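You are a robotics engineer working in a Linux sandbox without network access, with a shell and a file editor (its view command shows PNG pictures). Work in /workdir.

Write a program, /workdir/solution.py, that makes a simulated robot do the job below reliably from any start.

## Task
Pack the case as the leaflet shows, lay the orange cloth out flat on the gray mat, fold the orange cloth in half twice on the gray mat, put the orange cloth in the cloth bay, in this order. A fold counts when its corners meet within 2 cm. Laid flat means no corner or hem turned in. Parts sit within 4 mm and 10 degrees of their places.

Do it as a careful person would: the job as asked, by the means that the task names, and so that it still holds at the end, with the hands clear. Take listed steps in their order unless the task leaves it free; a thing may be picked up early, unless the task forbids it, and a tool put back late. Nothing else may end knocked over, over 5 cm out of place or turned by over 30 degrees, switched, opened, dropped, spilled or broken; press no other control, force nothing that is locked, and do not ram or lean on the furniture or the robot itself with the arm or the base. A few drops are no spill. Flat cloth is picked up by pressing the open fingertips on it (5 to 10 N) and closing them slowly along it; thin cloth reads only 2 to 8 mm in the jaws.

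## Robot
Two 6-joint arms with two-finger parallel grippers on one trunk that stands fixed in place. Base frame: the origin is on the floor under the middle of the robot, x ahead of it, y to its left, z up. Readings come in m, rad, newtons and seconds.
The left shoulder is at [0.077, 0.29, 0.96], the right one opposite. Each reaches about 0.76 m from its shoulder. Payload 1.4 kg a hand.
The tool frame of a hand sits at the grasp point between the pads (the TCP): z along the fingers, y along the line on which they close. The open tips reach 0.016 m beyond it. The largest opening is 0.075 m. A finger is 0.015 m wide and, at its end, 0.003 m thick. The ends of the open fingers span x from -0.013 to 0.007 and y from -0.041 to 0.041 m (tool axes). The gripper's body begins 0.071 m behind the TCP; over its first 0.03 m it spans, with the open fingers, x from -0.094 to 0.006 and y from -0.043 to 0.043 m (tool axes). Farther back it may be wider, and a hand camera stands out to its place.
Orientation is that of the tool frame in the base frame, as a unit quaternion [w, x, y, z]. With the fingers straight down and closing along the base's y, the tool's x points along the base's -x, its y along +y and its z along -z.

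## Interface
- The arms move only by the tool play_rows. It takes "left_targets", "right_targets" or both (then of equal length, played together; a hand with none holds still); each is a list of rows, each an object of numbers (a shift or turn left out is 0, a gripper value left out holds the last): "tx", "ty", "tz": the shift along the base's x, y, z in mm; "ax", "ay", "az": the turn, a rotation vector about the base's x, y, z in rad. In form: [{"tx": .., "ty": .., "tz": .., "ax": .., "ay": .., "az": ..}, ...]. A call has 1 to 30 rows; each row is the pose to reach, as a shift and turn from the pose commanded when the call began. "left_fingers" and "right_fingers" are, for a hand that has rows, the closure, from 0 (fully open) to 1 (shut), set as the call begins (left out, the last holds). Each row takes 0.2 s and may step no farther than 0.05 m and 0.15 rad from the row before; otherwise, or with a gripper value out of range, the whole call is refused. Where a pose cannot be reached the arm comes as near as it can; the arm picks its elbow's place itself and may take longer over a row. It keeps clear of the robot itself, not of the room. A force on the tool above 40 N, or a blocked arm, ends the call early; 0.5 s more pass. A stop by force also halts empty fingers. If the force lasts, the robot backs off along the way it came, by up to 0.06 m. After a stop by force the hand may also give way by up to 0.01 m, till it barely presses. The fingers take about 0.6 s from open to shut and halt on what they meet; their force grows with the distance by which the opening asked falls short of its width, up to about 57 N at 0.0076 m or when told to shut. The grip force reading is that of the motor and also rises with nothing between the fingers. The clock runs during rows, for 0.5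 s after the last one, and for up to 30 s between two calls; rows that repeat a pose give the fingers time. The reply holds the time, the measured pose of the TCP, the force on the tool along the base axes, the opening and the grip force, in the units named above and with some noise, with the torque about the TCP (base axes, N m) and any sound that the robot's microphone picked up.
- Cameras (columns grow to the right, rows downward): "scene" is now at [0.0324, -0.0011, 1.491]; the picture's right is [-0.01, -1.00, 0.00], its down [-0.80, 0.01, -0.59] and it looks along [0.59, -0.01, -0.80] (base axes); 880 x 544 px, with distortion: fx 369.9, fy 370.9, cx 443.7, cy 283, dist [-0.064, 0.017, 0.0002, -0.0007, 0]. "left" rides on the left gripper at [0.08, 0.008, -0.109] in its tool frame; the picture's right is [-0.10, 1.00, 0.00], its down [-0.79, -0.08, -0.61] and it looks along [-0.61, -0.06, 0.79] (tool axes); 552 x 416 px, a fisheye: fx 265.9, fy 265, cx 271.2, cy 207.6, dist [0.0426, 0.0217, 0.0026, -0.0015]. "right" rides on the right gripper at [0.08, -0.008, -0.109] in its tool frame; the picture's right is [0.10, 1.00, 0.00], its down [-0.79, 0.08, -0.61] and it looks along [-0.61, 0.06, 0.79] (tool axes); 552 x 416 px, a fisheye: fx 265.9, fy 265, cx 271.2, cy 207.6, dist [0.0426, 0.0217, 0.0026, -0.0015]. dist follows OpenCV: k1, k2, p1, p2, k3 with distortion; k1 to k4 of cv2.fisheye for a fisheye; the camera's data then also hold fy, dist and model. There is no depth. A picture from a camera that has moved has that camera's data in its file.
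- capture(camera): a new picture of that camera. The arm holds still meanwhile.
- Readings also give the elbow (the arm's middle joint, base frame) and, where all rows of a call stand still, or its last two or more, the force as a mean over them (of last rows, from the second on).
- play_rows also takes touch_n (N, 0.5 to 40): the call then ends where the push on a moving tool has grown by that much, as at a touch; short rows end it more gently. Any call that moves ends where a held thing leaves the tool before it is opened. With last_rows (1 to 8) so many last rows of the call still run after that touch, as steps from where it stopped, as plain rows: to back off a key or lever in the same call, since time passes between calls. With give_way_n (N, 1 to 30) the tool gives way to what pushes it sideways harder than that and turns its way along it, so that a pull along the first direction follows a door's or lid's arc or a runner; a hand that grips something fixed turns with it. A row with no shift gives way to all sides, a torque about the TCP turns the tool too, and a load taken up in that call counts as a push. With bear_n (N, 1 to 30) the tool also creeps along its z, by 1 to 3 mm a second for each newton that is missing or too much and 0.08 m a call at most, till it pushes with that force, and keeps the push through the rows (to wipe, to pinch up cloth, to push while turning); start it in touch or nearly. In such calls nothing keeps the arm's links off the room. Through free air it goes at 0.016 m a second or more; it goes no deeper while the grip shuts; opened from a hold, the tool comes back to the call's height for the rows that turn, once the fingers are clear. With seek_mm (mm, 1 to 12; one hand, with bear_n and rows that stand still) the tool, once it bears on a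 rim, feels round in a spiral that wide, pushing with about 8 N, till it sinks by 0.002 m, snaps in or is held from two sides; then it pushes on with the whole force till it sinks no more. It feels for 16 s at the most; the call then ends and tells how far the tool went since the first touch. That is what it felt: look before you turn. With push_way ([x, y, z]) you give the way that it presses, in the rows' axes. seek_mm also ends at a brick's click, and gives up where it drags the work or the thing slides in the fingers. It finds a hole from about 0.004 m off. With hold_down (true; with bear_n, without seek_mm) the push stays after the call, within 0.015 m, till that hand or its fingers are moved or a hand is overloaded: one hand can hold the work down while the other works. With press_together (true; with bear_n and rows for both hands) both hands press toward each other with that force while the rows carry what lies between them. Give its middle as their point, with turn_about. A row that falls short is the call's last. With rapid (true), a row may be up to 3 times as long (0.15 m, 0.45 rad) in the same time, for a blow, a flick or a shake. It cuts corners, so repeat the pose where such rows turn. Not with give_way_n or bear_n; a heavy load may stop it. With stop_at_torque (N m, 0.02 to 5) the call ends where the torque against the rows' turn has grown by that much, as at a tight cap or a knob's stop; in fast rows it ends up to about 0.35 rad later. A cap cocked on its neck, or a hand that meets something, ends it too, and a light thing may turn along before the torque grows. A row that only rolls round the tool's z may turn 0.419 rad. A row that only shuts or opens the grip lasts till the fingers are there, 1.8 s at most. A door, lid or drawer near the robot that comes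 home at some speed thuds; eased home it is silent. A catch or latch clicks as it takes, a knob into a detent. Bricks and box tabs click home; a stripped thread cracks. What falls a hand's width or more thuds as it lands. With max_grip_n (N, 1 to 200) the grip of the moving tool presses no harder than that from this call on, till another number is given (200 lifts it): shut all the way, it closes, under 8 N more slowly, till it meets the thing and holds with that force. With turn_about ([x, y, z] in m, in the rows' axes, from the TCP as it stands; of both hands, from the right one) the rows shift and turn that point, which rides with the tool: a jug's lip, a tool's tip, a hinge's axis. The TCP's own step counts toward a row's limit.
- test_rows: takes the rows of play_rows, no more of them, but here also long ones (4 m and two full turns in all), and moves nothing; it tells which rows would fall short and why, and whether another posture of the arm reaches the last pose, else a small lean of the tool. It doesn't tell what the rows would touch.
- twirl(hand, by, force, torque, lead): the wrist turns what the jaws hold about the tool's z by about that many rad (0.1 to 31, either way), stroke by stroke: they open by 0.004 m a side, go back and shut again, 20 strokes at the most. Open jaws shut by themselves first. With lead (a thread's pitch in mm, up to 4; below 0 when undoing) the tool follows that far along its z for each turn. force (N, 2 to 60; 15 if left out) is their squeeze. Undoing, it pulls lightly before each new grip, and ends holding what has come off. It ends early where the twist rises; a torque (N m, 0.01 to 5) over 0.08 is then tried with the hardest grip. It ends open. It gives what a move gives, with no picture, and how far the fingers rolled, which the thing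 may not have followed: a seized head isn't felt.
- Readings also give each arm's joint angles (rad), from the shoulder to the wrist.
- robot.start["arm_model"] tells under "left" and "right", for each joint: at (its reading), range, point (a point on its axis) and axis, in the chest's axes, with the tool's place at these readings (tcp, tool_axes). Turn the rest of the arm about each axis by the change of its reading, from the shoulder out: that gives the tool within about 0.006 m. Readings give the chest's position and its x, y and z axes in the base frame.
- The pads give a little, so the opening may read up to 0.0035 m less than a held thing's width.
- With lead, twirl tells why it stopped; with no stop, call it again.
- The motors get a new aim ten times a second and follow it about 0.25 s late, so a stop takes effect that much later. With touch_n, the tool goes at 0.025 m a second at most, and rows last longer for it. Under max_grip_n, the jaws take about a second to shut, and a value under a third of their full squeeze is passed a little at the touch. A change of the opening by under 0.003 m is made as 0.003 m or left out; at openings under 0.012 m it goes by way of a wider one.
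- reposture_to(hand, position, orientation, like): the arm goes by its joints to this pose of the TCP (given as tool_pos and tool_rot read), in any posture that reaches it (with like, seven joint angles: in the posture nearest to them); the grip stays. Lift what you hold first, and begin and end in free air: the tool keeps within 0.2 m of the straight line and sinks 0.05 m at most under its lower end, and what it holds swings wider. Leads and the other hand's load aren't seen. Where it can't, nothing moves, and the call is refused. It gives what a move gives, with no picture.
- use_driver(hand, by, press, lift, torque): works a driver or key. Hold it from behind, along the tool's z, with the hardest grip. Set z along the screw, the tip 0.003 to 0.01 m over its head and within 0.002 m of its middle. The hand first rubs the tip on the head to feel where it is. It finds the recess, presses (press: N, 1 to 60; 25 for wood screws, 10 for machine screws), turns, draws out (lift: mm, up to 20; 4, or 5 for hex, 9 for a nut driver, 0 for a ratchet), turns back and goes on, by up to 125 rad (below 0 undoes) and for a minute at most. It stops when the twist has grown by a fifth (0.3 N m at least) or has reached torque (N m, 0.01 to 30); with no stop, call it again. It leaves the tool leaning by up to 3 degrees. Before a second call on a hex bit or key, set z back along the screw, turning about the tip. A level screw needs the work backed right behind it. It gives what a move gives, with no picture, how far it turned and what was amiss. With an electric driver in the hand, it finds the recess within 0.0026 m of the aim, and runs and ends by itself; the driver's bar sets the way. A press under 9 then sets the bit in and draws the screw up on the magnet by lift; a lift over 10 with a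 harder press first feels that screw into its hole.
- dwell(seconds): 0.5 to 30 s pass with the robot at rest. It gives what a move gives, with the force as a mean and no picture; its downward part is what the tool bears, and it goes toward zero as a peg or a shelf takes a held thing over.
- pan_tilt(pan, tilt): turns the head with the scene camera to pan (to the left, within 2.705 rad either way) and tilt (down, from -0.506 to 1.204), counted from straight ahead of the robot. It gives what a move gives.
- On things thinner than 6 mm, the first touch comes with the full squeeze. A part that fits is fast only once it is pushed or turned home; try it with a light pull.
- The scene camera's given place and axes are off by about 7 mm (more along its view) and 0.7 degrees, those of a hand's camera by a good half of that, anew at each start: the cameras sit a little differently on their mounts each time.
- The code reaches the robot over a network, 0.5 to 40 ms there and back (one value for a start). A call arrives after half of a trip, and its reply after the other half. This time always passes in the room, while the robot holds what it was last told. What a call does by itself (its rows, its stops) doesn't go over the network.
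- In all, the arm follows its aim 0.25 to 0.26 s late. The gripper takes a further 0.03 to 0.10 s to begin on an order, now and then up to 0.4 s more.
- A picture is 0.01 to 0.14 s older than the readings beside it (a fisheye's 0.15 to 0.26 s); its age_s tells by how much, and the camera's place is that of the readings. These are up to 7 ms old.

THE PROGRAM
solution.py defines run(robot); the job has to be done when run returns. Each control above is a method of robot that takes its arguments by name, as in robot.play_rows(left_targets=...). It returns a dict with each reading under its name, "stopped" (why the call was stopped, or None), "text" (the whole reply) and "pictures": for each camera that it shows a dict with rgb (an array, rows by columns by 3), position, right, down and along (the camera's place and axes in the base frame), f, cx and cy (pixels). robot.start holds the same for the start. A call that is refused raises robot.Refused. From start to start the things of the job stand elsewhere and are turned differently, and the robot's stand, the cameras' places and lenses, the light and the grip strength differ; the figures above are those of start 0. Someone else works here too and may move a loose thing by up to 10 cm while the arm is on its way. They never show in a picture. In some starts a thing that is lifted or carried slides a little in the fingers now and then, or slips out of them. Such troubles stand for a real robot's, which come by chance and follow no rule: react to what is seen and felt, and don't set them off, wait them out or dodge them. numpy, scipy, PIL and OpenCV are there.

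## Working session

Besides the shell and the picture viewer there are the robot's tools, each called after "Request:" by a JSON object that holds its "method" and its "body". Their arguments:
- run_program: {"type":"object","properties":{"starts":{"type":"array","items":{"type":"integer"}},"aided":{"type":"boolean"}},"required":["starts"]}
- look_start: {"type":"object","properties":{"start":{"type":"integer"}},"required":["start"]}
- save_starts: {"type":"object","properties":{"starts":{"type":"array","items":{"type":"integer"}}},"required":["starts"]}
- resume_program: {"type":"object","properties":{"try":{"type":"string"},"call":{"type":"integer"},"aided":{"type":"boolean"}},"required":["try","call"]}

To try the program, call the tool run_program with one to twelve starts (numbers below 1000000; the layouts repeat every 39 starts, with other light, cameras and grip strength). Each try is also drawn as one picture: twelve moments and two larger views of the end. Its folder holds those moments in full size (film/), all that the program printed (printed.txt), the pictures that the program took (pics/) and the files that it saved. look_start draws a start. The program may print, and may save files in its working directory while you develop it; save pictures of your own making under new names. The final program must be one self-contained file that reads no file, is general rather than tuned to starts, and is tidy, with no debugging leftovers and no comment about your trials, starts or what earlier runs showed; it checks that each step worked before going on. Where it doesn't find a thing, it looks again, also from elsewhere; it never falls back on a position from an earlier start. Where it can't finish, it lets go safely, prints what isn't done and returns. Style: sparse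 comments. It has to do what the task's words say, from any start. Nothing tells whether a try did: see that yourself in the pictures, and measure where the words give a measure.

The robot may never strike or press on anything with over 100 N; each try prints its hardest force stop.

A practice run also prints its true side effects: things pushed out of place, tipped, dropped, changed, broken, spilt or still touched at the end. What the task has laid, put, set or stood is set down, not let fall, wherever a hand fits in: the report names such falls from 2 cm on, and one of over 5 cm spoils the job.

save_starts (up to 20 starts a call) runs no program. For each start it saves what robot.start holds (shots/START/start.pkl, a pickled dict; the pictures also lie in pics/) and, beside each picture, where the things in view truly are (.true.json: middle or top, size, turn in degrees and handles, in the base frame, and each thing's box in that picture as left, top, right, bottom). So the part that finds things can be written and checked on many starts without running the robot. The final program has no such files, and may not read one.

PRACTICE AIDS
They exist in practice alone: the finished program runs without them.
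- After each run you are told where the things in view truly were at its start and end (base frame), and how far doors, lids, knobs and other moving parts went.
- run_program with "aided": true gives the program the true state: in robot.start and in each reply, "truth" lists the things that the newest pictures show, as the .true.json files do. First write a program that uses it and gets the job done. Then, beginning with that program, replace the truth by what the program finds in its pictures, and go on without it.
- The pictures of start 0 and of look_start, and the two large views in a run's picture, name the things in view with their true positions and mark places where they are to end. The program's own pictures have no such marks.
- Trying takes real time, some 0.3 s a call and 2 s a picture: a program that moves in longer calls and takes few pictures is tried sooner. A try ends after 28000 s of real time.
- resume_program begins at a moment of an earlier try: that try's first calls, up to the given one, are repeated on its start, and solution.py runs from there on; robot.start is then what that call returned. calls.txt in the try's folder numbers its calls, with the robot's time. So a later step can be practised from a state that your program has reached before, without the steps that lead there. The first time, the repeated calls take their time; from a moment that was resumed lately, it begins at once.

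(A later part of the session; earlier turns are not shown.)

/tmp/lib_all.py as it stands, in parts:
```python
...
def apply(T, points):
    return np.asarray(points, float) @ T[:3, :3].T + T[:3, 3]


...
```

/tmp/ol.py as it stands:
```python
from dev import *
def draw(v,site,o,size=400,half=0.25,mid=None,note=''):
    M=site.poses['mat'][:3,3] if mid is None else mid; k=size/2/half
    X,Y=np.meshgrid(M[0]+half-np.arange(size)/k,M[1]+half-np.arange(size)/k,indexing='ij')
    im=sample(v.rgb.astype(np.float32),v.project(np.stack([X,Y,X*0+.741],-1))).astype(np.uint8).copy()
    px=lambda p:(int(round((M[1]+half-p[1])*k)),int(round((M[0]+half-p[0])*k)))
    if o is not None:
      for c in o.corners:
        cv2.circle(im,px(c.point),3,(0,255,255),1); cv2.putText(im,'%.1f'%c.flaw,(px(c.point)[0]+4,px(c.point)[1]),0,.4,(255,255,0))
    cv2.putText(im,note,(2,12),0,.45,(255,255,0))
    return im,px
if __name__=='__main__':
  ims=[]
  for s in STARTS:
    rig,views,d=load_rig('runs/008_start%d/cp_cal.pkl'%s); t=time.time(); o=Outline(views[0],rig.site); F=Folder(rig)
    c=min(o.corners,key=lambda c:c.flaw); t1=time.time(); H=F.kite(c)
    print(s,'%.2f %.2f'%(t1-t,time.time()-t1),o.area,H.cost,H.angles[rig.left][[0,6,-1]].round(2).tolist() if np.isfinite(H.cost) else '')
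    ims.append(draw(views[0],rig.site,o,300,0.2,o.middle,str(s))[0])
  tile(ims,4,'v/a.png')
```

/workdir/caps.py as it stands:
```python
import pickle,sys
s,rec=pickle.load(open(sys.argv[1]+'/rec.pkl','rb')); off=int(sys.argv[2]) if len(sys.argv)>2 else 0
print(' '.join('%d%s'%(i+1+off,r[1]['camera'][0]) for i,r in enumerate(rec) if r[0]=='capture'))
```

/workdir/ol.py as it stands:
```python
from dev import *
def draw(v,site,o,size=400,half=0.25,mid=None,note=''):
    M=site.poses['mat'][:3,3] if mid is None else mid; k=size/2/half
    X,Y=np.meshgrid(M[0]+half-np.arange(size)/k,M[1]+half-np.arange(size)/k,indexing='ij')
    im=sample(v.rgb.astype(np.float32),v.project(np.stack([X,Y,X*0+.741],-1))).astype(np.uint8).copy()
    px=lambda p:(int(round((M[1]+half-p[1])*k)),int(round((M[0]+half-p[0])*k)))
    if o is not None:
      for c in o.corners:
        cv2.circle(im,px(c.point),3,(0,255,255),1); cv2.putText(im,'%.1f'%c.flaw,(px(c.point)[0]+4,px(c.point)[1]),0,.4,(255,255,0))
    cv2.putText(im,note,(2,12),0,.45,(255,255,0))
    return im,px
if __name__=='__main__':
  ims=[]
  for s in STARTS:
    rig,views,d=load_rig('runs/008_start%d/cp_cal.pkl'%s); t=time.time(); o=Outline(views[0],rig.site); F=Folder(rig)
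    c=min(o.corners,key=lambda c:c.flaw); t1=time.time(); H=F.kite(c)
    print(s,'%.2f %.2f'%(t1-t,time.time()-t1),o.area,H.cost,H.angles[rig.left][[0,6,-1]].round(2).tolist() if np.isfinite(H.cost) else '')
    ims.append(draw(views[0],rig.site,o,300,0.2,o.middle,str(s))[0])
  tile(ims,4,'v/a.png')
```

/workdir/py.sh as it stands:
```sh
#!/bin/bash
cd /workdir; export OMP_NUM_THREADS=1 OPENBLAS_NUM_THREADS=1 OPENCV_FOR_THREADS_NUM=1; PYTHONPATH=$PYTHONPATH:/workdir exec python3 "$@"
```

```bash
cd /workdir; sed -n '/checkpoint f2/,$p' runs/034_start19/log.txt | cut -c1-220; python3 caps.py runs/034_start19 | tail -3; cat osheet.py; cat rsheet.py
```

```text
[121 219s] checkpoint f2 call 121
[121 219s] press [('left', [-160, 34], [0.76, 0.0, 0.0], [0.76, 0.0, 0.0])] cost 0.0000
[124 226s]   change 0.0309
[126 229s]   pressed left miss [-1.6  0.3 -2.6] F [-2.2  1.4  7.9]
[134 243s]  TRUE open 0.2700 top 0.7780 corners [[-175, 76, 2], [-178, 75, 3], [-179, 62, 15], [-177, 70, 2]]
[134 243s]  MEET [ 3.3  5.2  6.3 15.4 17.7 19.5]
[134 243s] area 0.260 x(-173,-62 a93 f0.4) x(-36,-49 a86 f0.7) x(-44,76 a85 f0.5) 0(-176,78 a98 f0.7) [137 126 131 140]
[134 243s] checkpoint patted call 134
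[134 243s] press [('right', [-119, -42], [0.04, 0.15, -0.02], [0.0, 0.0, 0.0])] cost 0.1194
[138 257s]   change 0.0036
[140 260s]   pressed right miss [-1.  -1.9 -1.8] F [-1.3 -2.3 10. ]
[145 265s]   shut right 0.0031 16.0000
[147 274s]   carried right 0.0031 16.1000 miss [0.8 2.4 4.8] F [-6.3 -0.9  0.9]
[148 274s] arrived TRUE open 0.2300 top 0.7970 corners [[-6, -254, 14], [-7, -256, 14], [-25, -280, 23], [36, -291, 14]]
[148 274s] arrived MEET [ 2.2 31.3 33.4 55.4 56.  62.6]
[156 291s] bay TRUE open 0.2500 top 0.7960 corners [[0, -245, 14], [-1, -248, 14], [-22, -271, 24], [37, -286, 14]]
[156 291s] bay MEET [ 3.2 32.7 35.5 53.7 55.2 61.7]
[156 291s] in bay 0.2532 [-0.0813 -0.0631] [0.0607 0.077 ] [0.1216 0.1306 0.1144 0.141 ]
[156 291s] DONE
[156 291s] wall 558.7662
6s 7l 8r 12l 20s 22l 23r 26l 27r 50s 53l 54r 61s 64l 65r 72s 75l 76r 82s 84s 86s 87l 88r 90s 91l 92r 98s 102l 110s 112s 113l 115s 116l 121s 124l 134s 138r 148s 156s
# osheet.py out cols size run[:calls] ...  top-down scene views with outline corners and true corners
from ol import *
import re,ast
out,cols,size=sys.argv[1],int(sys.argv[2]),int(sys.argv[3]); ims=[]
for a in sys.argv[4:]:
    run,_,calls=a.partition(':'); run='runs/'+run; V=pickle.load(open(run+'/views.pkl','rb')); site=Site.__new__(Site); site.__dict__.update(V.pop('site')); txt=open(run+'/log.txt').read()
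    for n in ([int(c) for c in calls.split(',')] if calls else [n for n in V if not V[n]['fisheye']]):
        v=unpack_views([V[n]])[0]; o=Outline(v,site); m=re.search(r'\[%d \d+s\].*TRUE open (\S+) top \S+ corners (.*)'%n,txt)
        half=float(os.environ.get('HALF',0.25)); mid=o.middle if 'HALF' in os.environ and o.area>0.001 else None
        im,px=draw(v,site,None if 'NOC' in os.environ else o,size,half,mid,note='%s:%d %s'%(run.split('start')[-1],n,m[1][:4] if m else ''))
        if m:
            for k,c in enumerate(ast.literal_eval(m[2])): p=px(apply(site.poses['mat'],vec(*c)/1000)); cv2.drawMarker(im,p,(0,0,255),0,6); cv2.putText(im,str(k),(p[0]-10,p[1]+12),0,.4,(80,80,255))
        ims.append(im)
    while not calls and len(ims)%cols: ims.append(ims[0]*0)
tile(ims,cols,out)
import sys,cv2,pickle,numpy as np
# rsheet.py run out cols size call[:x0,y0,x1,y1] ...   (call numbers as in log.txt, from rec.pkl; env OFF = first call of a resumed run)
import os
run,out,cols,size=sys.argv[1],sys.argv[2],int(sys.argv[3]),int(sys.argv[4]); off=int(os.environ.get('OFF',0))
start,rec=pickle.load(open(run+'/rec.pkl','rb')); ims=[]; crop=None
args=sys.argv[5:]
if args and args[0]=='all': args=[str(i+1+off)+(args[1] if len(args)>1 else '') for i,r in enumerate(rec) if r[0]=='capture']
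for n in args:
    if ':' in n: n,c=n.split(':'); crop=list(map(int,c.split(','))) if c else None
    im=list(rec[int(n)-1-off][2]['pictures'].values())[0]['rgb'][...,::-1]
    if crop: im=im[crop[1]:crop[3],crop[0]:crop[2]]
    h=size*3//4; s=min(size/im.shape[1],h/im.shape[0]); im=cv2.resize(np.ascontiguousarray(im),None,fx=s,fy=s,interpolation=cv2.INTER_AREA if s<1 else cv2.INTER_CUBIC)
    o=np.zeros((h,size,3),np.uint8); o[:im.shape[0],:im.shape[1]]=im[:h,:size]; cv2.putText(o,n,(3,14),0,.5,(0,255,255),1); ims.append(o)
while len(ims)%cols: ims.append(ims[0]*0)
cv2.imwrite(out,np.vstack([np.hstack(ims[i:i+cols]) for i in range(0,len(ims),cols)]))
```

```bash
cd /workdir; python3 rsheet.py runs/034_start19 v/a.png 3 500 134:330,200,530,350 138: 148:440,130,700,330 156:340,180,540,330 115:300,150,600,380 116:
```

```text
(no output)
```

View /workdir/v/a.png

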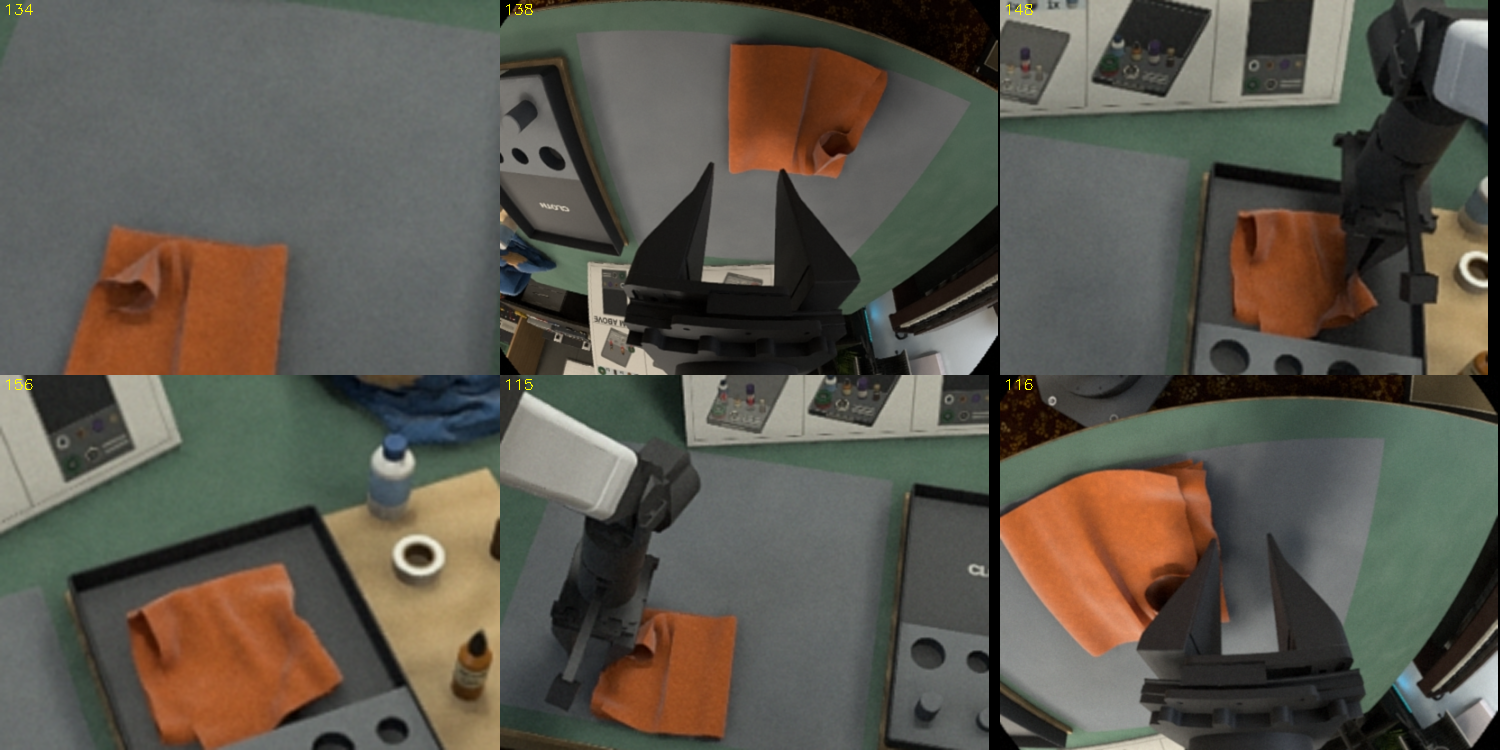

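```bash
cd /workdir; for d in runs/034_*; do echo == $d; awk '/checkpoint flat/{f=1; print p} /TRUE/{p=$0} f&&/TRUE|pressed|carried|slid/' $d/log.txt | head -24 | sed 's/  */ /g; s/TRUE open/open/; s/00 top/ top/; s/corners//; s/, /,/g; s/^\[[0-9]* [0-9]*s\]//' | cut -c1-130; done
```

```text
== runs/034_start14
 open 0.96 top 0.7470  [[114,119,3],[122,-144,1],[-132,-166,2],[-149,98,1]]
 pressed left miss [-1.6 0.2 -0.8] F [-1.3 -0.5 10.8]
 pressed right miss [-1.4 -0. -1.6] F [ 0.3 -1.1 9.7]
 carried left 0.0018 57.5000 miss [-0.4 0.9 -1.2] F [1. 1.1 1.6]
 carried right 0.0018 58.0000 miss [-2.9 0.5 -3. ] F [ 2.8 1.4 -1.7]
 creep open 0.48 top 0.7890  [[-101,102,38],[-90,-161,38],[-131,-161,2],[-136,104,1]]
 carried left 0.0018 57.5000 miss [-1. 0. -0.4] F [-2.8 -0.2 1.2]
 carried right 0.0018 58.3000 miss [1.6 0.3 0.5] F [-1.2 -0.9 1.3]
 arrived open 0.49 top 0.7620  [[-110,99,8],[-105,-163,13],[-139,-160,4],[-137,103,3]]
 let go open 0.49 top 0.7660  [[-102,91,22],[-114,-163,16],[-139,-160,3],[-136,103,2]]
 carried left 0.0297 0.1000 miss [-0.1 2.4 -1.9] F [ 3.3 -0.3 -3.4]
 carried right 0.0297 0.1000 miss [-1.4 -3.2 -3.9] F [ 2.9 2.1 -1.3]
 swept open 0.49 top 0.7560  [[-137,97,13],[-130,-167,12],[-149,-160,1],[-135,103,2]]
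 slid left [-1. 1. 0.] [0. 4. 0.] [-0.4 1.5 2.9]
 slid right [-1. -6. -1.] [ 0. -4. 0.] [-0.4 -0.3 3.4]
 open 0.50 top 0.7560  [[-138,96,13],[-128,-168,16],[-150,-163,1],[-135,102,2]]
 pressed left miss [ 0.6 -1.8 -1.8] F [ 1.8 -1.7 10.1]
 carried left 0.0024 12.9000 miss [ 0.3 -0.7 -0.6] F [-1.6 1.9 1.1]
 arrived open 0.25 top 0.7800  [[-141,88,13],[-112,61,40],[-129,54,30],[-137,94,2]]
 let go open 0.25 top 0.7710  [[-141,87,13],[-116,101,23],[-132,84,25],[-136,94,2]]
 carried left 0.0304 0.1000 miss [-1.3 0.3 -2.8] F [ 2.9 -2. -0.7]
 swept open 0.26 top 0.7750  [[-141,87,13],[-119,108,3],[-132,91,16],[-137,94,1]]
 open 0.25 top 0.7750  [[-141,87,13],[-117,109,1],[-132,93,15],[-137,94,1]]
== runs/034_start19
 open 0.98 top 0.7460  [[94,105,1],[104,-157,1],[-152,-183,1],[-169,85,1]]
 pressed left miss [-0.4 0. -1.3] F [ 2. 1.2 10.9]
 pressed right miss [-4.6 -0.6 -3.2] F [-5. -3.1 8.5]
 carried left 0.0017 49.9000 miss [-0.7 -2.6 -1.6] F [2.6 0.2 0.4]
 carried right 0.0017 50.6000 miss [-3. -0.8 -5.2] F [ 2.9 3.4 -1.4]
 creep open 0.50 top 0.7870  [[-120,83,45],[-109,-174,38],[-146,-188,1],[-164,79,1]]
 carried left 0.0017 49.9000 miss [ 1.9 -0.4 0.4] F [-2.1 -0.9 1.1]
 carried right 0.0017 50.2000 miss [0.9 1.7 1.5] F [-2.4 -1.7 1.4]
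 arrived open 0.50 top 0.7630  [[-139,84,17],[-127,-173,15],[-153,-188,1],[-166,79,1]]
 let go open 0.51 top 0.7610  [[-155,84,17],[-131,-172,21],[-153,-188,1],[-167,78,2]]
 carried left 0.0297 0.0000 miss [-1.2 2. -2.4] F [ 3.3 0.8 -1.1]
 carried right 0.0297 0.1000 miss [-1.2 -3. -4.1] F [ 2.8 2.1 -1.9]
 swept open 0.51 top 0.7530  [[-173,82,7],[-156,-179,12],[-167,-189,1],[-175,77,3]]
 slid left [-0. 2. 1.] [0. 4. 0.] [ 0.1 -0.6 5.2]
 slid right [ 0. -4. 0.] [ 0. -4. 0.] [-2.6 -2.6 1. ]
 open 0.50 top 0.7540  [[-174,81,8],[-157,-181,13],[-167,-190,1],[-176,77,2]]
 pressed left miss [-0.5 -0. -1. ] F [ 2.1 -0.5 9.3]
 carried left 0.0022 8.0000 miss [-0.9 -0.3 0.2] F [-2.4 2.4 0.7]
 arrived open 0.26 top 0.7790  [[-175,74,6],[-148,58,31],[-165,38,39],[-176,70,2]]
 let go open 0.26 top 0.7690  [[-175,75,4],[-165,74,14],[-173,55,29],[-176,70,2]]
 carried left 0.0302 0.0000 miss [-2.6 0.7 -3.1] F [ 2.1 -1. -2. ]
 swept open 0.26 top 0.7740  [[-175,75,3],[-170,76,11],[-173,61,22],[-176,70,2]]
 open 0.26 top 0.7750  [[-174,75,3],[-171,76,10],[-173,61,22],[-176,70,2]]
 pressed left miss [-1.6 0.3 -2.6] F [-2.2 1.4 7.9]
== runs/034_start7
 open 0.97 top 0.7480  [[129,138,1],[122,-126,1],[-139,-127,1],[-130,134,1]]
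 pressed left miss [-2.2 0.4 -1.2] F [-2.9 1.9 9.4]
 pressed right miss [-1.5 0.2 -2.5] F [3. 2. 9.9]
 carried left 0.0017 57.1000 miss [ 1.2 0.6 -5.1] F [1.7 0. 0.8]
 carried right 0.0017 57.1000 miss [-2.3 -1.6 -6.3] F [ 3. 3.3 -1.4]
 creep open 0.49 top 0.7840  [[-81,135,34],[-95,-128,34],[-131,-127,1],[-120,136,1]]
 carried left 0.0017 57.3000 miss [ 1.5 -2.8 -0.1] F [-3.4 0.9 0.7]
 carried right 0.0017 57.4000 miss [4.4 2.5 3.4] F [-3.2 -2. 1. ]
 arrived open 0.48 top 0.7630  [[-92,131,9],[-105,-123,14],[-133,-126,1],[-124,135,3]]
 let go open 0.48 top 0.7600  [[-80,133,3],[-114,-124,14],[-134,-126,1],[-123,135,1]]
 carried left 0.0296 0.0000 miss [-1.6 3.1 -1.9] F [ 2.8 0.4 -1.8]
 carried right 0.0296 0.1000 miss [-0.7 -2. -0.9] F [ 3.3 2.1 -1.8]
 swept open 0.49 top 0.7550  [[-131,134,12],[-129,-123,5],[-133,-126,1],[-136,135,1]]
 slid left [0. 2. 2.] [0. 4. 0.] [-3.1 2.4 2.3]
 slid right [ 3. -1. 0.] [ 0. -4. 0.] [-2.6 -1. 1.7]
 open 0.49 top 0.7530  [[-131,135,12],[-126,-125,10],[-134,-128,1],[-135,137,1]]
 pressed left miss [-1.6 0.3 -2. ] F [ 3.7 -1.8 9.8]
 carried left 0.0032 24.3000 miss [-0.2 -0.2 0.7] F [-2.1 2.1 1.5]
 arrived open 0.25 top 0.7670  [[-135,132,12],[-118,89,24],[-122,84,5],[-136,133,1]]
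 let go open 0.25 top 0.7710  [[-135,131,11],[-121,136,24],[-127,127,31],[-136,133,1]]
 carried left 0.0302 0.1000 miss [-3. 0.8 -3.1] F [ 2.2 -2.3 -1.2]
 swept open 0.25 top 0.7840  [[-132,132,12],[-123,145,6],[-125,143,15],[-136,133,1]]
 open 0.25 top 0.7790  [[-133,131,12],[-123,145,4],[-125,143,16],[-136,133,1]]
== runs/034_start8
 open 0.94 top 0.7560  [[-98,90,16],[-99,-157,3],[160,-154,1],[157,105,1]]
 pressed left miss [ 0.1 0.2 -1.3] F [ 1.8 0.8 10.4]
 pressed right miss [-0.6 -0.3 -2.4] F [-0.9 -1.8 9.7]
 carried left 0.0018 53.8000 miss [-1.5 1.4 -0.9] F [ 1. -0.5 2.2]
 carried right 0.0017 54.6000 miss [-3.3 -0.4 -6.7] F [2.8 4.2 0. ]
 creep open 0.47 top 0.7890  [[-95,86,16],[-91,-158,3],[-56,-158,36],[-59,97,35]]
 carried left 0.0018 54.0000 miss [2.4 0.9 1. ] F [-2. 0. 1.4]
 carried right 0.0017 54.0000 miss [ 2.6 -0.1 4.8] F [-3.5 -3.1 1.1]
 arrived open 0.47 top 0.7730  [[-92,79,15],[-95,-156,3],[-64,-156,18],[-76,95,8]]
 let go open 0.48 top 0.7610  [[-96,84,13],[-95,-157,4],[-79,-159,11],[-82,92,21]]
 carried left 0.0298 0.0000 miss [-2.1 0.1 0.6] F [ 3. -0.8 -1.3]
 carried right 0.0296 0.1000 miss [ 2.8 -2.1 -1.2] F [ 3.2 2.8 -0.6]
 swept open 0.49 top 0.7560  [[-102,81,3],[-96,-156,4],[-87,-159,10],[-101,93,16]]
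 slid left [-1. 0. 2.] [0. 4. 0.] [ 0.4 1.8 10.2]
 slid right [-1. -6. 0.] [ 0. -4. 0.] [-2.2 -2.8 0.9]
 open 0.48 top 0.7630  [[-101,81,10],[-98,-162,3],[-89,-165,11],[-95,91,23]]
```

```bash
cd /workdir; HALF=0.17 NOC=1 ./py.sh osheet.py v/a.png 4 380 034_start7:70,96,119 034_start8:162 034_start14:72,98,121 034_start8:188 034_start19:72,98,121,134
```

```text
(no output)
```

View /workdir/v/a.png

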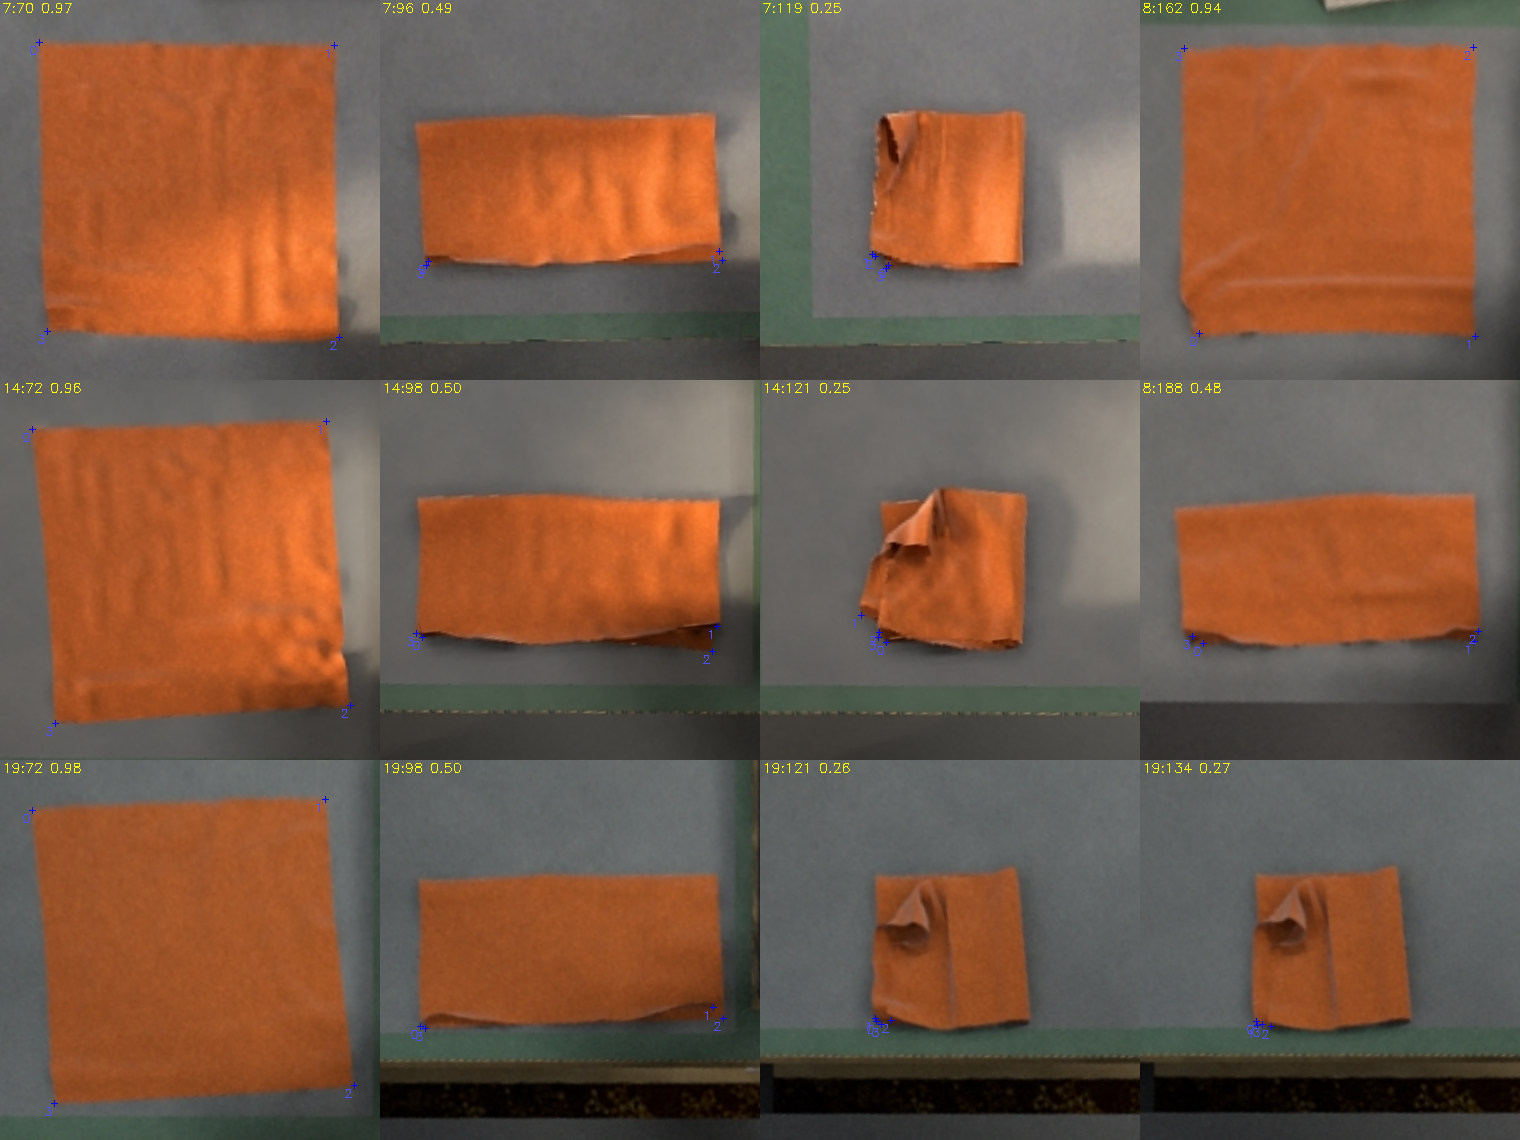

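```bash
cd /workdir; grep -H -E "checkpoint (f2|patted)|in bay" runs/033*/log.txt | cut -c1-100; diff <(sed -n '/def quartering/,/def patting/p' runs/033_start7/solution.py) <(sed -n '/def quartering/,/def patting/p' runs/034_start7/solution.py) | grep '^<'; sed -n '/def sweep/,/def withdraw/p' runs/033_start7/solution.py; ls -d runs/02[3-9]*; for r in runs/023* runs/024* runs/027*; do echo $r $(python3 caps.py $r | tail -1 | tr ' ' '\n' | grep s | tr '\n' ' '); done
```

```text
runs/033_start19/log.txt:[130 243s] checkpoint f2 call 130
runs/033_start19/log.txt:[140 265s] checkpoint patted call 140
runs/033_start19/log.txt:[162 316s] in bay 0.2583 [-0.0693 -0.0481] [0.0747 0.087 ] [0.1338 0.1203 0
runs/033_start7/log.txt:[139 257s] checkpoint f2 call 139
runs/033_start7/log.txt:[148 275s] checkpoint patted call 148
runs/033_start7/log.txt:[170 325s] in bay 0.2741 [-0.0805 -0.0506] [0.0716 0.0941] [0.1266 0.1303 0.
runs/033_start8/log.txt:[196 370s] checkpoint f2 call 196
runs/033_start8/log.txt:[205 387s] checkpoint patted call 205
<         """One hand takes both layers of the right side to the left one."""
<         right, left = self.across(quad, 0.57)
<         into = unit(left - right)
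<         route = curve(right + (JAWS / 2 - 0.004) * into, left - (0.034 + JAWS / 2) * into + 0.008 * UP, 0.1, TURNING)
<         return min((Handling(self.room, {arm: route}, {arm: heading_of(into)}, slides={arm: 0.055 * into}, slack=0.15)
<                     for arm in self.hands.arms), key=lambda handling: handling.cost), into
<         hands, (fold, into) = self.hands, self.quartering(quad)
<         hands.sweep(fold, {fold.arms[0]: 0.04 * into + 0.004 * UP})
    def sweep(self, handling, shifts):
        """Lets go of a hem that was turned over, and strokes the flap that the fingers held out flat."""
        self.rig.hold(handling.arms, 0.02)
        peek(self, 'let go', handling.arms)  # DEV
        self.rig.play(self.rig.lines({arm: [handling.pose(arm, -1, shift)] for arm, shift in shifts.items()}, 0.01, 1), free=False)
        handling.shift(shifts)
        peek(self, 'swept', handling.arms)  # DEV

    def withdraw(self, handling, k=-1):
runs/023_start7
runs/024_start7
runs/025_start7
runs/026_start7
runs/027_start7
runs/028_start7
runs/029_start7
runs/023_start7 1s 14s 16s 20s 24s 29s 43s 46s 49s 52s 55s 59s 74s 77s 80s 84s 87s 90s
runs/024_start7 1s 14s 16s 18s 22s 27s 41s 44s 47s 50s 54s 69s 72s 75s 79s 82s 85s
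runs/027_start7 1s 14s 16s 20s 22s 26s 30s 35s 49s 52s 55s 58s 62s
```

```bash
cd /workdir; HALF=0.12 NOC=1 ./py.sh osheet.py v/a.png 4 380 033_start7:139,148 033_start8:196,205 033_start19:130,140
```

```text
(no output)
```

View /workdir/v/a.png

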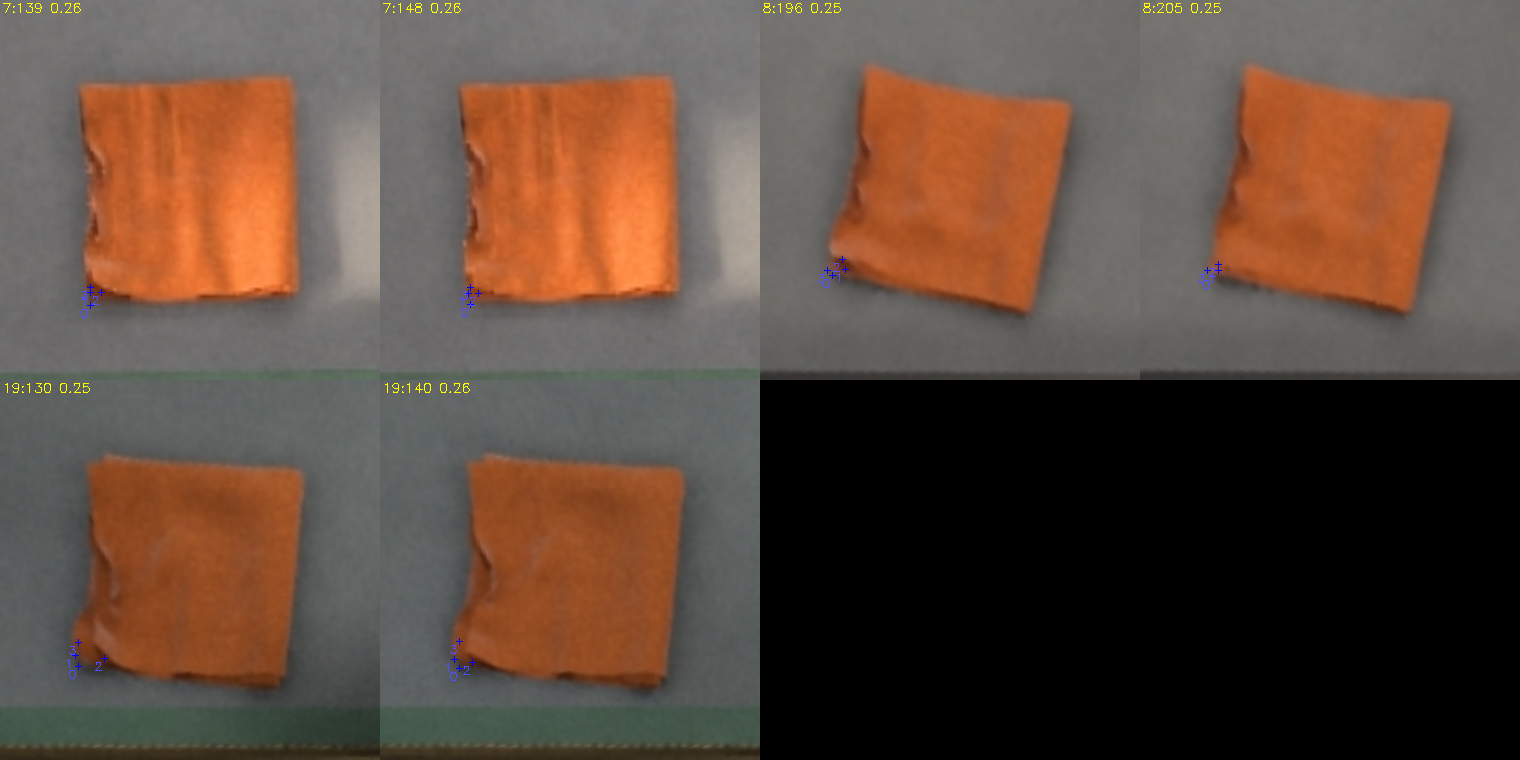

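```bash
cd /workdir; cat > /tmp/tm.py <<'EOF'
import pickle,sys
s,rec=pickle.load(open(sys.argv[1]+'/rec.pkl','rb')); t=0; out=[]
for i,(n,k,r) in enumerate(rec):
    dt=r.get('time',t)-t; t=r.get('time',t)
    rows=len(k.get('left_targets',k.get('right_targets',[])))
    out.append('%d%s%s:%.1f'%(i+1,n[0] if n!='pan_tilt' else 'H',rows or '',dt))
print(' '.join(out))
EOF
python3 /tmp/tm.py runs/034_start19; grep wall runs/034*/log.txt
```

```text
1p3:1.2 2p18:4.2 3H:1.2 4p28:6.2 5H:1.0 6c:0.0 7c:0.0 8c:0.0 9p28:9.2 10p20:4.6 11p5:1.5 12c:0.0 13p6:2.0 14p4:1.4 15p30:7.0 16p15:3.5 17p8:2.2 18p16:3.8 19H:1.0 20c:0.0 21p28:6.4 22c:0.0 23c:0.0 24p29:8.6 25p5:1.6 26c:0.0 27c:0.0 28p6:2.3 29p4:1.3 30p1:1.3 31p2:0.9 32p17:4.2 33p2:0.9 34p2:1.0 35p2:0.9 36p2:1.1 37p2:0.9 38p2:1.0 39p2:0.9 40p2:0.9 41p5:2.2 42p21:5.0 43p2:1.0 44p1:1.2 45p1:1.3 46p4:1.6 47p8:2.5 48p28:6.1 49H:1.1 50c:0.0 51p15:4.3 52p5:1.6 53c:0.0 54c:0.0 55p6:2.0 56p4:1.4 57p10:2.7 58p8:2.3 59p15:3.6 60H:1.0 61c:0.0 62p13:7.7 63p5:1.8 64c:0.0 65c:0.0 66p6:2.1 67p4:1.4 68p5:1.6 69p8:2.5 70p13:3.2 71H:1.0 72c:0.0 73p30:10.3 74p5:1.8 75c:0.0 76c:0.0 77p5:1.8 78p4:1.4 79p1:1.3 80p3:1.1 81p13:3.4 82c:0.0 83p4:1.6 84c:0.0 85p1:1.0 86c:0.0 87c:0.0 88c:0.0 89p5:1.7 90c:0.0 91c:0.0 92c:0.0 93p2:1.0 94p4:1.4 95p8:2.3 96p30:6.6 97H:1.0 98c:0.0 99p28:7.1 100p17:4.0 101p5:1.6 102c:0.0 103p5:1.6 104p4:1.4 105p1:0.7 106p1:0.7 107p1:1.3 108p2:0.9 109p20:4.7 110c:0.0 111p1:1.0 112c:0.0 113c:0.0 114p6:1.9 115c:0.0 116c:0.0 117p2:1.1 118p7:2.0 119p16:3.7 120H:1.0 121c:0.0 122p22:5.5 123p4:1.4 124c:0.0 125p6:1.8 126p4:1.3 127p6:1.8 128p3:1.1 129p6:1.8 130p3:1.1 131p7:2.0 132p22:5.0 133H:1.0 134c:0.0 135p27:6.3 136p28:6.2 137p5:1.6 138c:0.0 139p5:1.7 140p4:1.3 141p1:1.3 142p1:0.7 143p1:1.2 144p1:0.8 145p3:1.1 146p30:6.9 147p11:2.7 148c:0.0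 149p2:1.0 150p1:1.2 151p1:1.3 152p8:2.2 153p16:3.7 154p28:6.2 155H:1.4 156c:0.0
runs/034_start14/log.txt:[121 216s] wall 419.7999
runs/034_start19/log.txt:[156 291s] wall 558.7662
runs/034_start7/log.txt:[119 202s] wall 372.1868
runs/034_start8/log.txt:[188 334s] wall 634.7626
```

```bash
cd /workdir; cat > /tmp/pl.py <<'EOF'
import pickle,sys,numpy as np
from scipy.spatial.transform import Rotation as R
np.set_printoptions(precision=1,suppress=True,linewidth=200)
s,rec=pickle.load(open('runs/'+sys.argv[1]+'/rec.pkl','rb')); arm=sys.argv[2]; a,b=int(sys.argv[3]),int(sys.argv[4]); p0=None
for i in range(a,b+1):
    n,k,r=rec[i-1]
    if n!='play_rows': continue
    w,x,y,z=r[arm+'_tool_rot']; Q=R.from_quat([x,y,z,w]); p=np.array(r[arm+'_tool_pos'])+Q.apply([0,0,.014])
    if p0 is None: p0,Q0=p,Q
    print(i,(p-p0)*1000,(Q*Q0.inv()).as_rotvec()*1000,'w',r[arm+'_gripper_width'],k.get(arm+'_fingers'),r[arm+'_gripper_force'],r[arm+'_contact_force'],r[arm+'_ft_torque'])
EOF
python3 /tmp/pl.py 034_start19 right 139 145; echo; python3 /tmp/pl.py 034_start19 left 103 108; echo;  grep -n -B1 -A3 "pressed right" runs/033_start19/log.txt | tail -5 | cut -c1-150;  python3 /tmp/pl.py 033_start19 right 144 152; grep -A3 "pressed right" runs/033_start7/log.txt | tail -4 | cut -c1-150; python3 /tmp/pl.py 033_start7 right 152 160
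```

```text
139 [0. 0. 0.] [0. 0. 0.] w 0.04 None 0.2 [0.4, -0.2, 2.2] [-0.07, 0.03, -0.06]
140 [-0.5 -2.3 -9.6] [-8.5  7.5  1.4] w 0.04 None 0.1 [-1.3, -2.3, 10.0] [0.09, 0.05, -0.04]
141 [-1.6  1.5 -9.3] [-17.   17.3   0.7] w 0.03 0.6 0.0 [-2.6, -4.1, 8.7] [0.13, 0.02, 0.01]
142 [-1.5  4.2 -9.2] [-14.   19.7  -9. ] w 0.0199 0.7333333333333334 0.0 [-2.4, -4.2, 8.3] [0.04, 0.09, 0.05]
143 [-1.4  7.1 -9.3] [-26.7  22.9  -4.2] w 0.0101 0.8666666666666667 0.0 [-2.0, -4.3, 8.7] [0.06, 0.1, 0.05]
144 [-1.4  7.7 -9.5] [-35.   28.7  -5. ] w 0.0034 1.0 16.7 [-2.8, -8.3, 9.3] [0.07, 0.09, 0.06]
145 [-1.4 18.1 -2.6] [-12.5  15.6  -2.9] w 0.0031 None 16.0 [-0.9, -3.3, -0.4] [-0.01, -0.01, 0.01]

103 [0. 0. 0.] [0. 0. 0.] w 0.0302 None 0.1 [1.0, 0.7, 0.9] [0.04, 0.04, -0.04]
104 [-1.9  1.4 -8.3] [ 4.  -0.1  4. ] w 0.0302 None 0.0 [2.1, -0.5, 9.3] [0.07, 0.03, 0.0]
105 [-0.5  4.7 -7.7] [ 2. -2. -0.] w 0.0202 0.7333333333333334 0.2 [0.6, -2.5, 8.5] [0.12, 0.02, 0.07]
106 [-0.7  7.2 -7.6] [-4.  -2.   1.9] w 0.0104 0.8666666666666667 0.0 [3.5, -5.3, 7.9] [0.05, -0.01, 0.02]
107 [-1.3  9.3 -7.7] [-18.    1.9   1.9] w 0.0025 1.0 9.0 [2.3, -4.6, 6.6] [0.08, -0.04, 0.05]
108 [-4.  15.5 -5.2] [ 1.9 17.9  6.4] w 0.0022 None 8.4 [-1.6, 1.0, -1.1] [-0.09, 0.08, 0.05]

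111-[144 279s]   change 0.0024
112:[146 283s]   pressed right miss [-1.1 -1.1 -1.9] F [1.1 3.5 9.4]
113-[149 287s]   STOP stopped in row 1 (right hand): the held thing left the tool; the commanded pose is now the measured one
114-[151 289s]   shut right 0.0028 11.8000
115-[153 299s]   carried right 0.0028 12.0000 miss [2.1 1.9 5.3] F [-3.9 -1.  -0.7]
145 [0. 0. 0.] [0. 0. 0.] w 0.0437 None 0.1 [-0.3, 0.4, 0.6] [-0.04, 0.01, -0.03]
146 [-0.4 -0.9 -8.5] [-3.9  4.2 -1.9] w 0.0437 None 0.0 [1.1, 3.5, 9.4] [-0.32, 0.01, 0.02]
147 [-3.1 -1.  -8.8] [-25.7  16.6  -2. ] w 0.0325 0.5599999999999999 0.0 [-1.5, -5.7, 7.9] [0.1, -0.02, 0.03]
148 [-2.9  2.7 -8.3] [-27.5  26.6  -1.6] w 0.0213 0.7066666666666667 0.5 [-3.0, -5.8, 9.5] [0.09, -0.03, 0.0]
149 [-2.9  5.7 -5.5] [-35.2  37.   -5.3] w 0.0112 0.8533333333333333 0.5 [0.4, 0.9, 0.9] [-0.03, -0.02, 0.02]
150 [-1.5 14.9 -7.8] [-27.5  18.8  -5.9] w 0.0028 1.0 12.1 [-2.9, -6.0, 9.4] [-0.02, 0.06, 0.01]
151 [-2.5 20.8 -4.9] [-7.8 12.3 -1.6] w 0.0028 None 11.8 [1.7, 1.5, 0.2] [-0.04, 0.01, 0.01]
152 [ 165.5 -233.1   80.4] [-117.1 -144.5   79.7] w 0.0028 None 11.8 [0.9, 0.4, 0.9] [-0.01, -0.02, -0.05]
[154 293s]   pressed right miss [-0.8 -1.7 -1.1] F [-0.8  0.8  9.4]
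[159 299s]   shut right 0.0027 17.2000
[161 309s]   carried right 0.0027 17.3000 miss [1.4 1.7 1.5] F [-3.5 -0.4  1. ]
[162 309s] arrived TRUE open 0.2400 top 0.7820 corners [[-6, -238, 20], [-2, -249, 20], [-15, -271, 23], [7, -235, 15]]
153 [0. 0. 0.] [0. 0. 0.] w 0.0439 None 0.0 [0.2, 0.5, 0.7] [-0.04, 0.01, -0.06]
154 [ 0.1 -1.  -6.1] [-0.2  4.   0.2] w 0.0439 None 0.0 [-0.8, 0.8, 9.4] [-0.28, -0.02, 0.02]
155 [-2.5 -0.8 -6.6] [-27.2  18.5  -1.7] w 0.0328 0.5599999999999999 0.0 [-0.7, -3.1, 8.7] [0.15, -0.08, 0.03]
156 [-2.4  4.  -6.4] [-19.5  22.8   2.6] w 0.0215 0.7066666666666667 0.3 [-1.4, -5.0, 9.2] [0.12, -0.04, 0.01]
157 [-2.7  7.8 -5.9] [-29.6  24.2   2.5] w 0.0113 0.8533333333333333 6.5 [-1.3, -5.1, 8.3] [0.1, 0.04, 0.02]
158 [-3.1 10.5 -5.7] [-29.4  22.2   2.4] w 0.0027 1.0 17.2 [-1.8, -5.8, 9.1] [0.06, -0.06, 0.01]
159 [-3.  19.2 -1.9] [-8.8 13.4  2.4] w 0.0027 None 17.2 [-0.5, -2.1, 0.5] [-0.07, -0.03, 0.06]
160 [ 133.7 -282.8  107.7] [ -97.  -142.5  -45.1] w 0.0027 None 17.4 [1.8, 0.1, 0.9] [-0.04, 0.08, -0.05]
```

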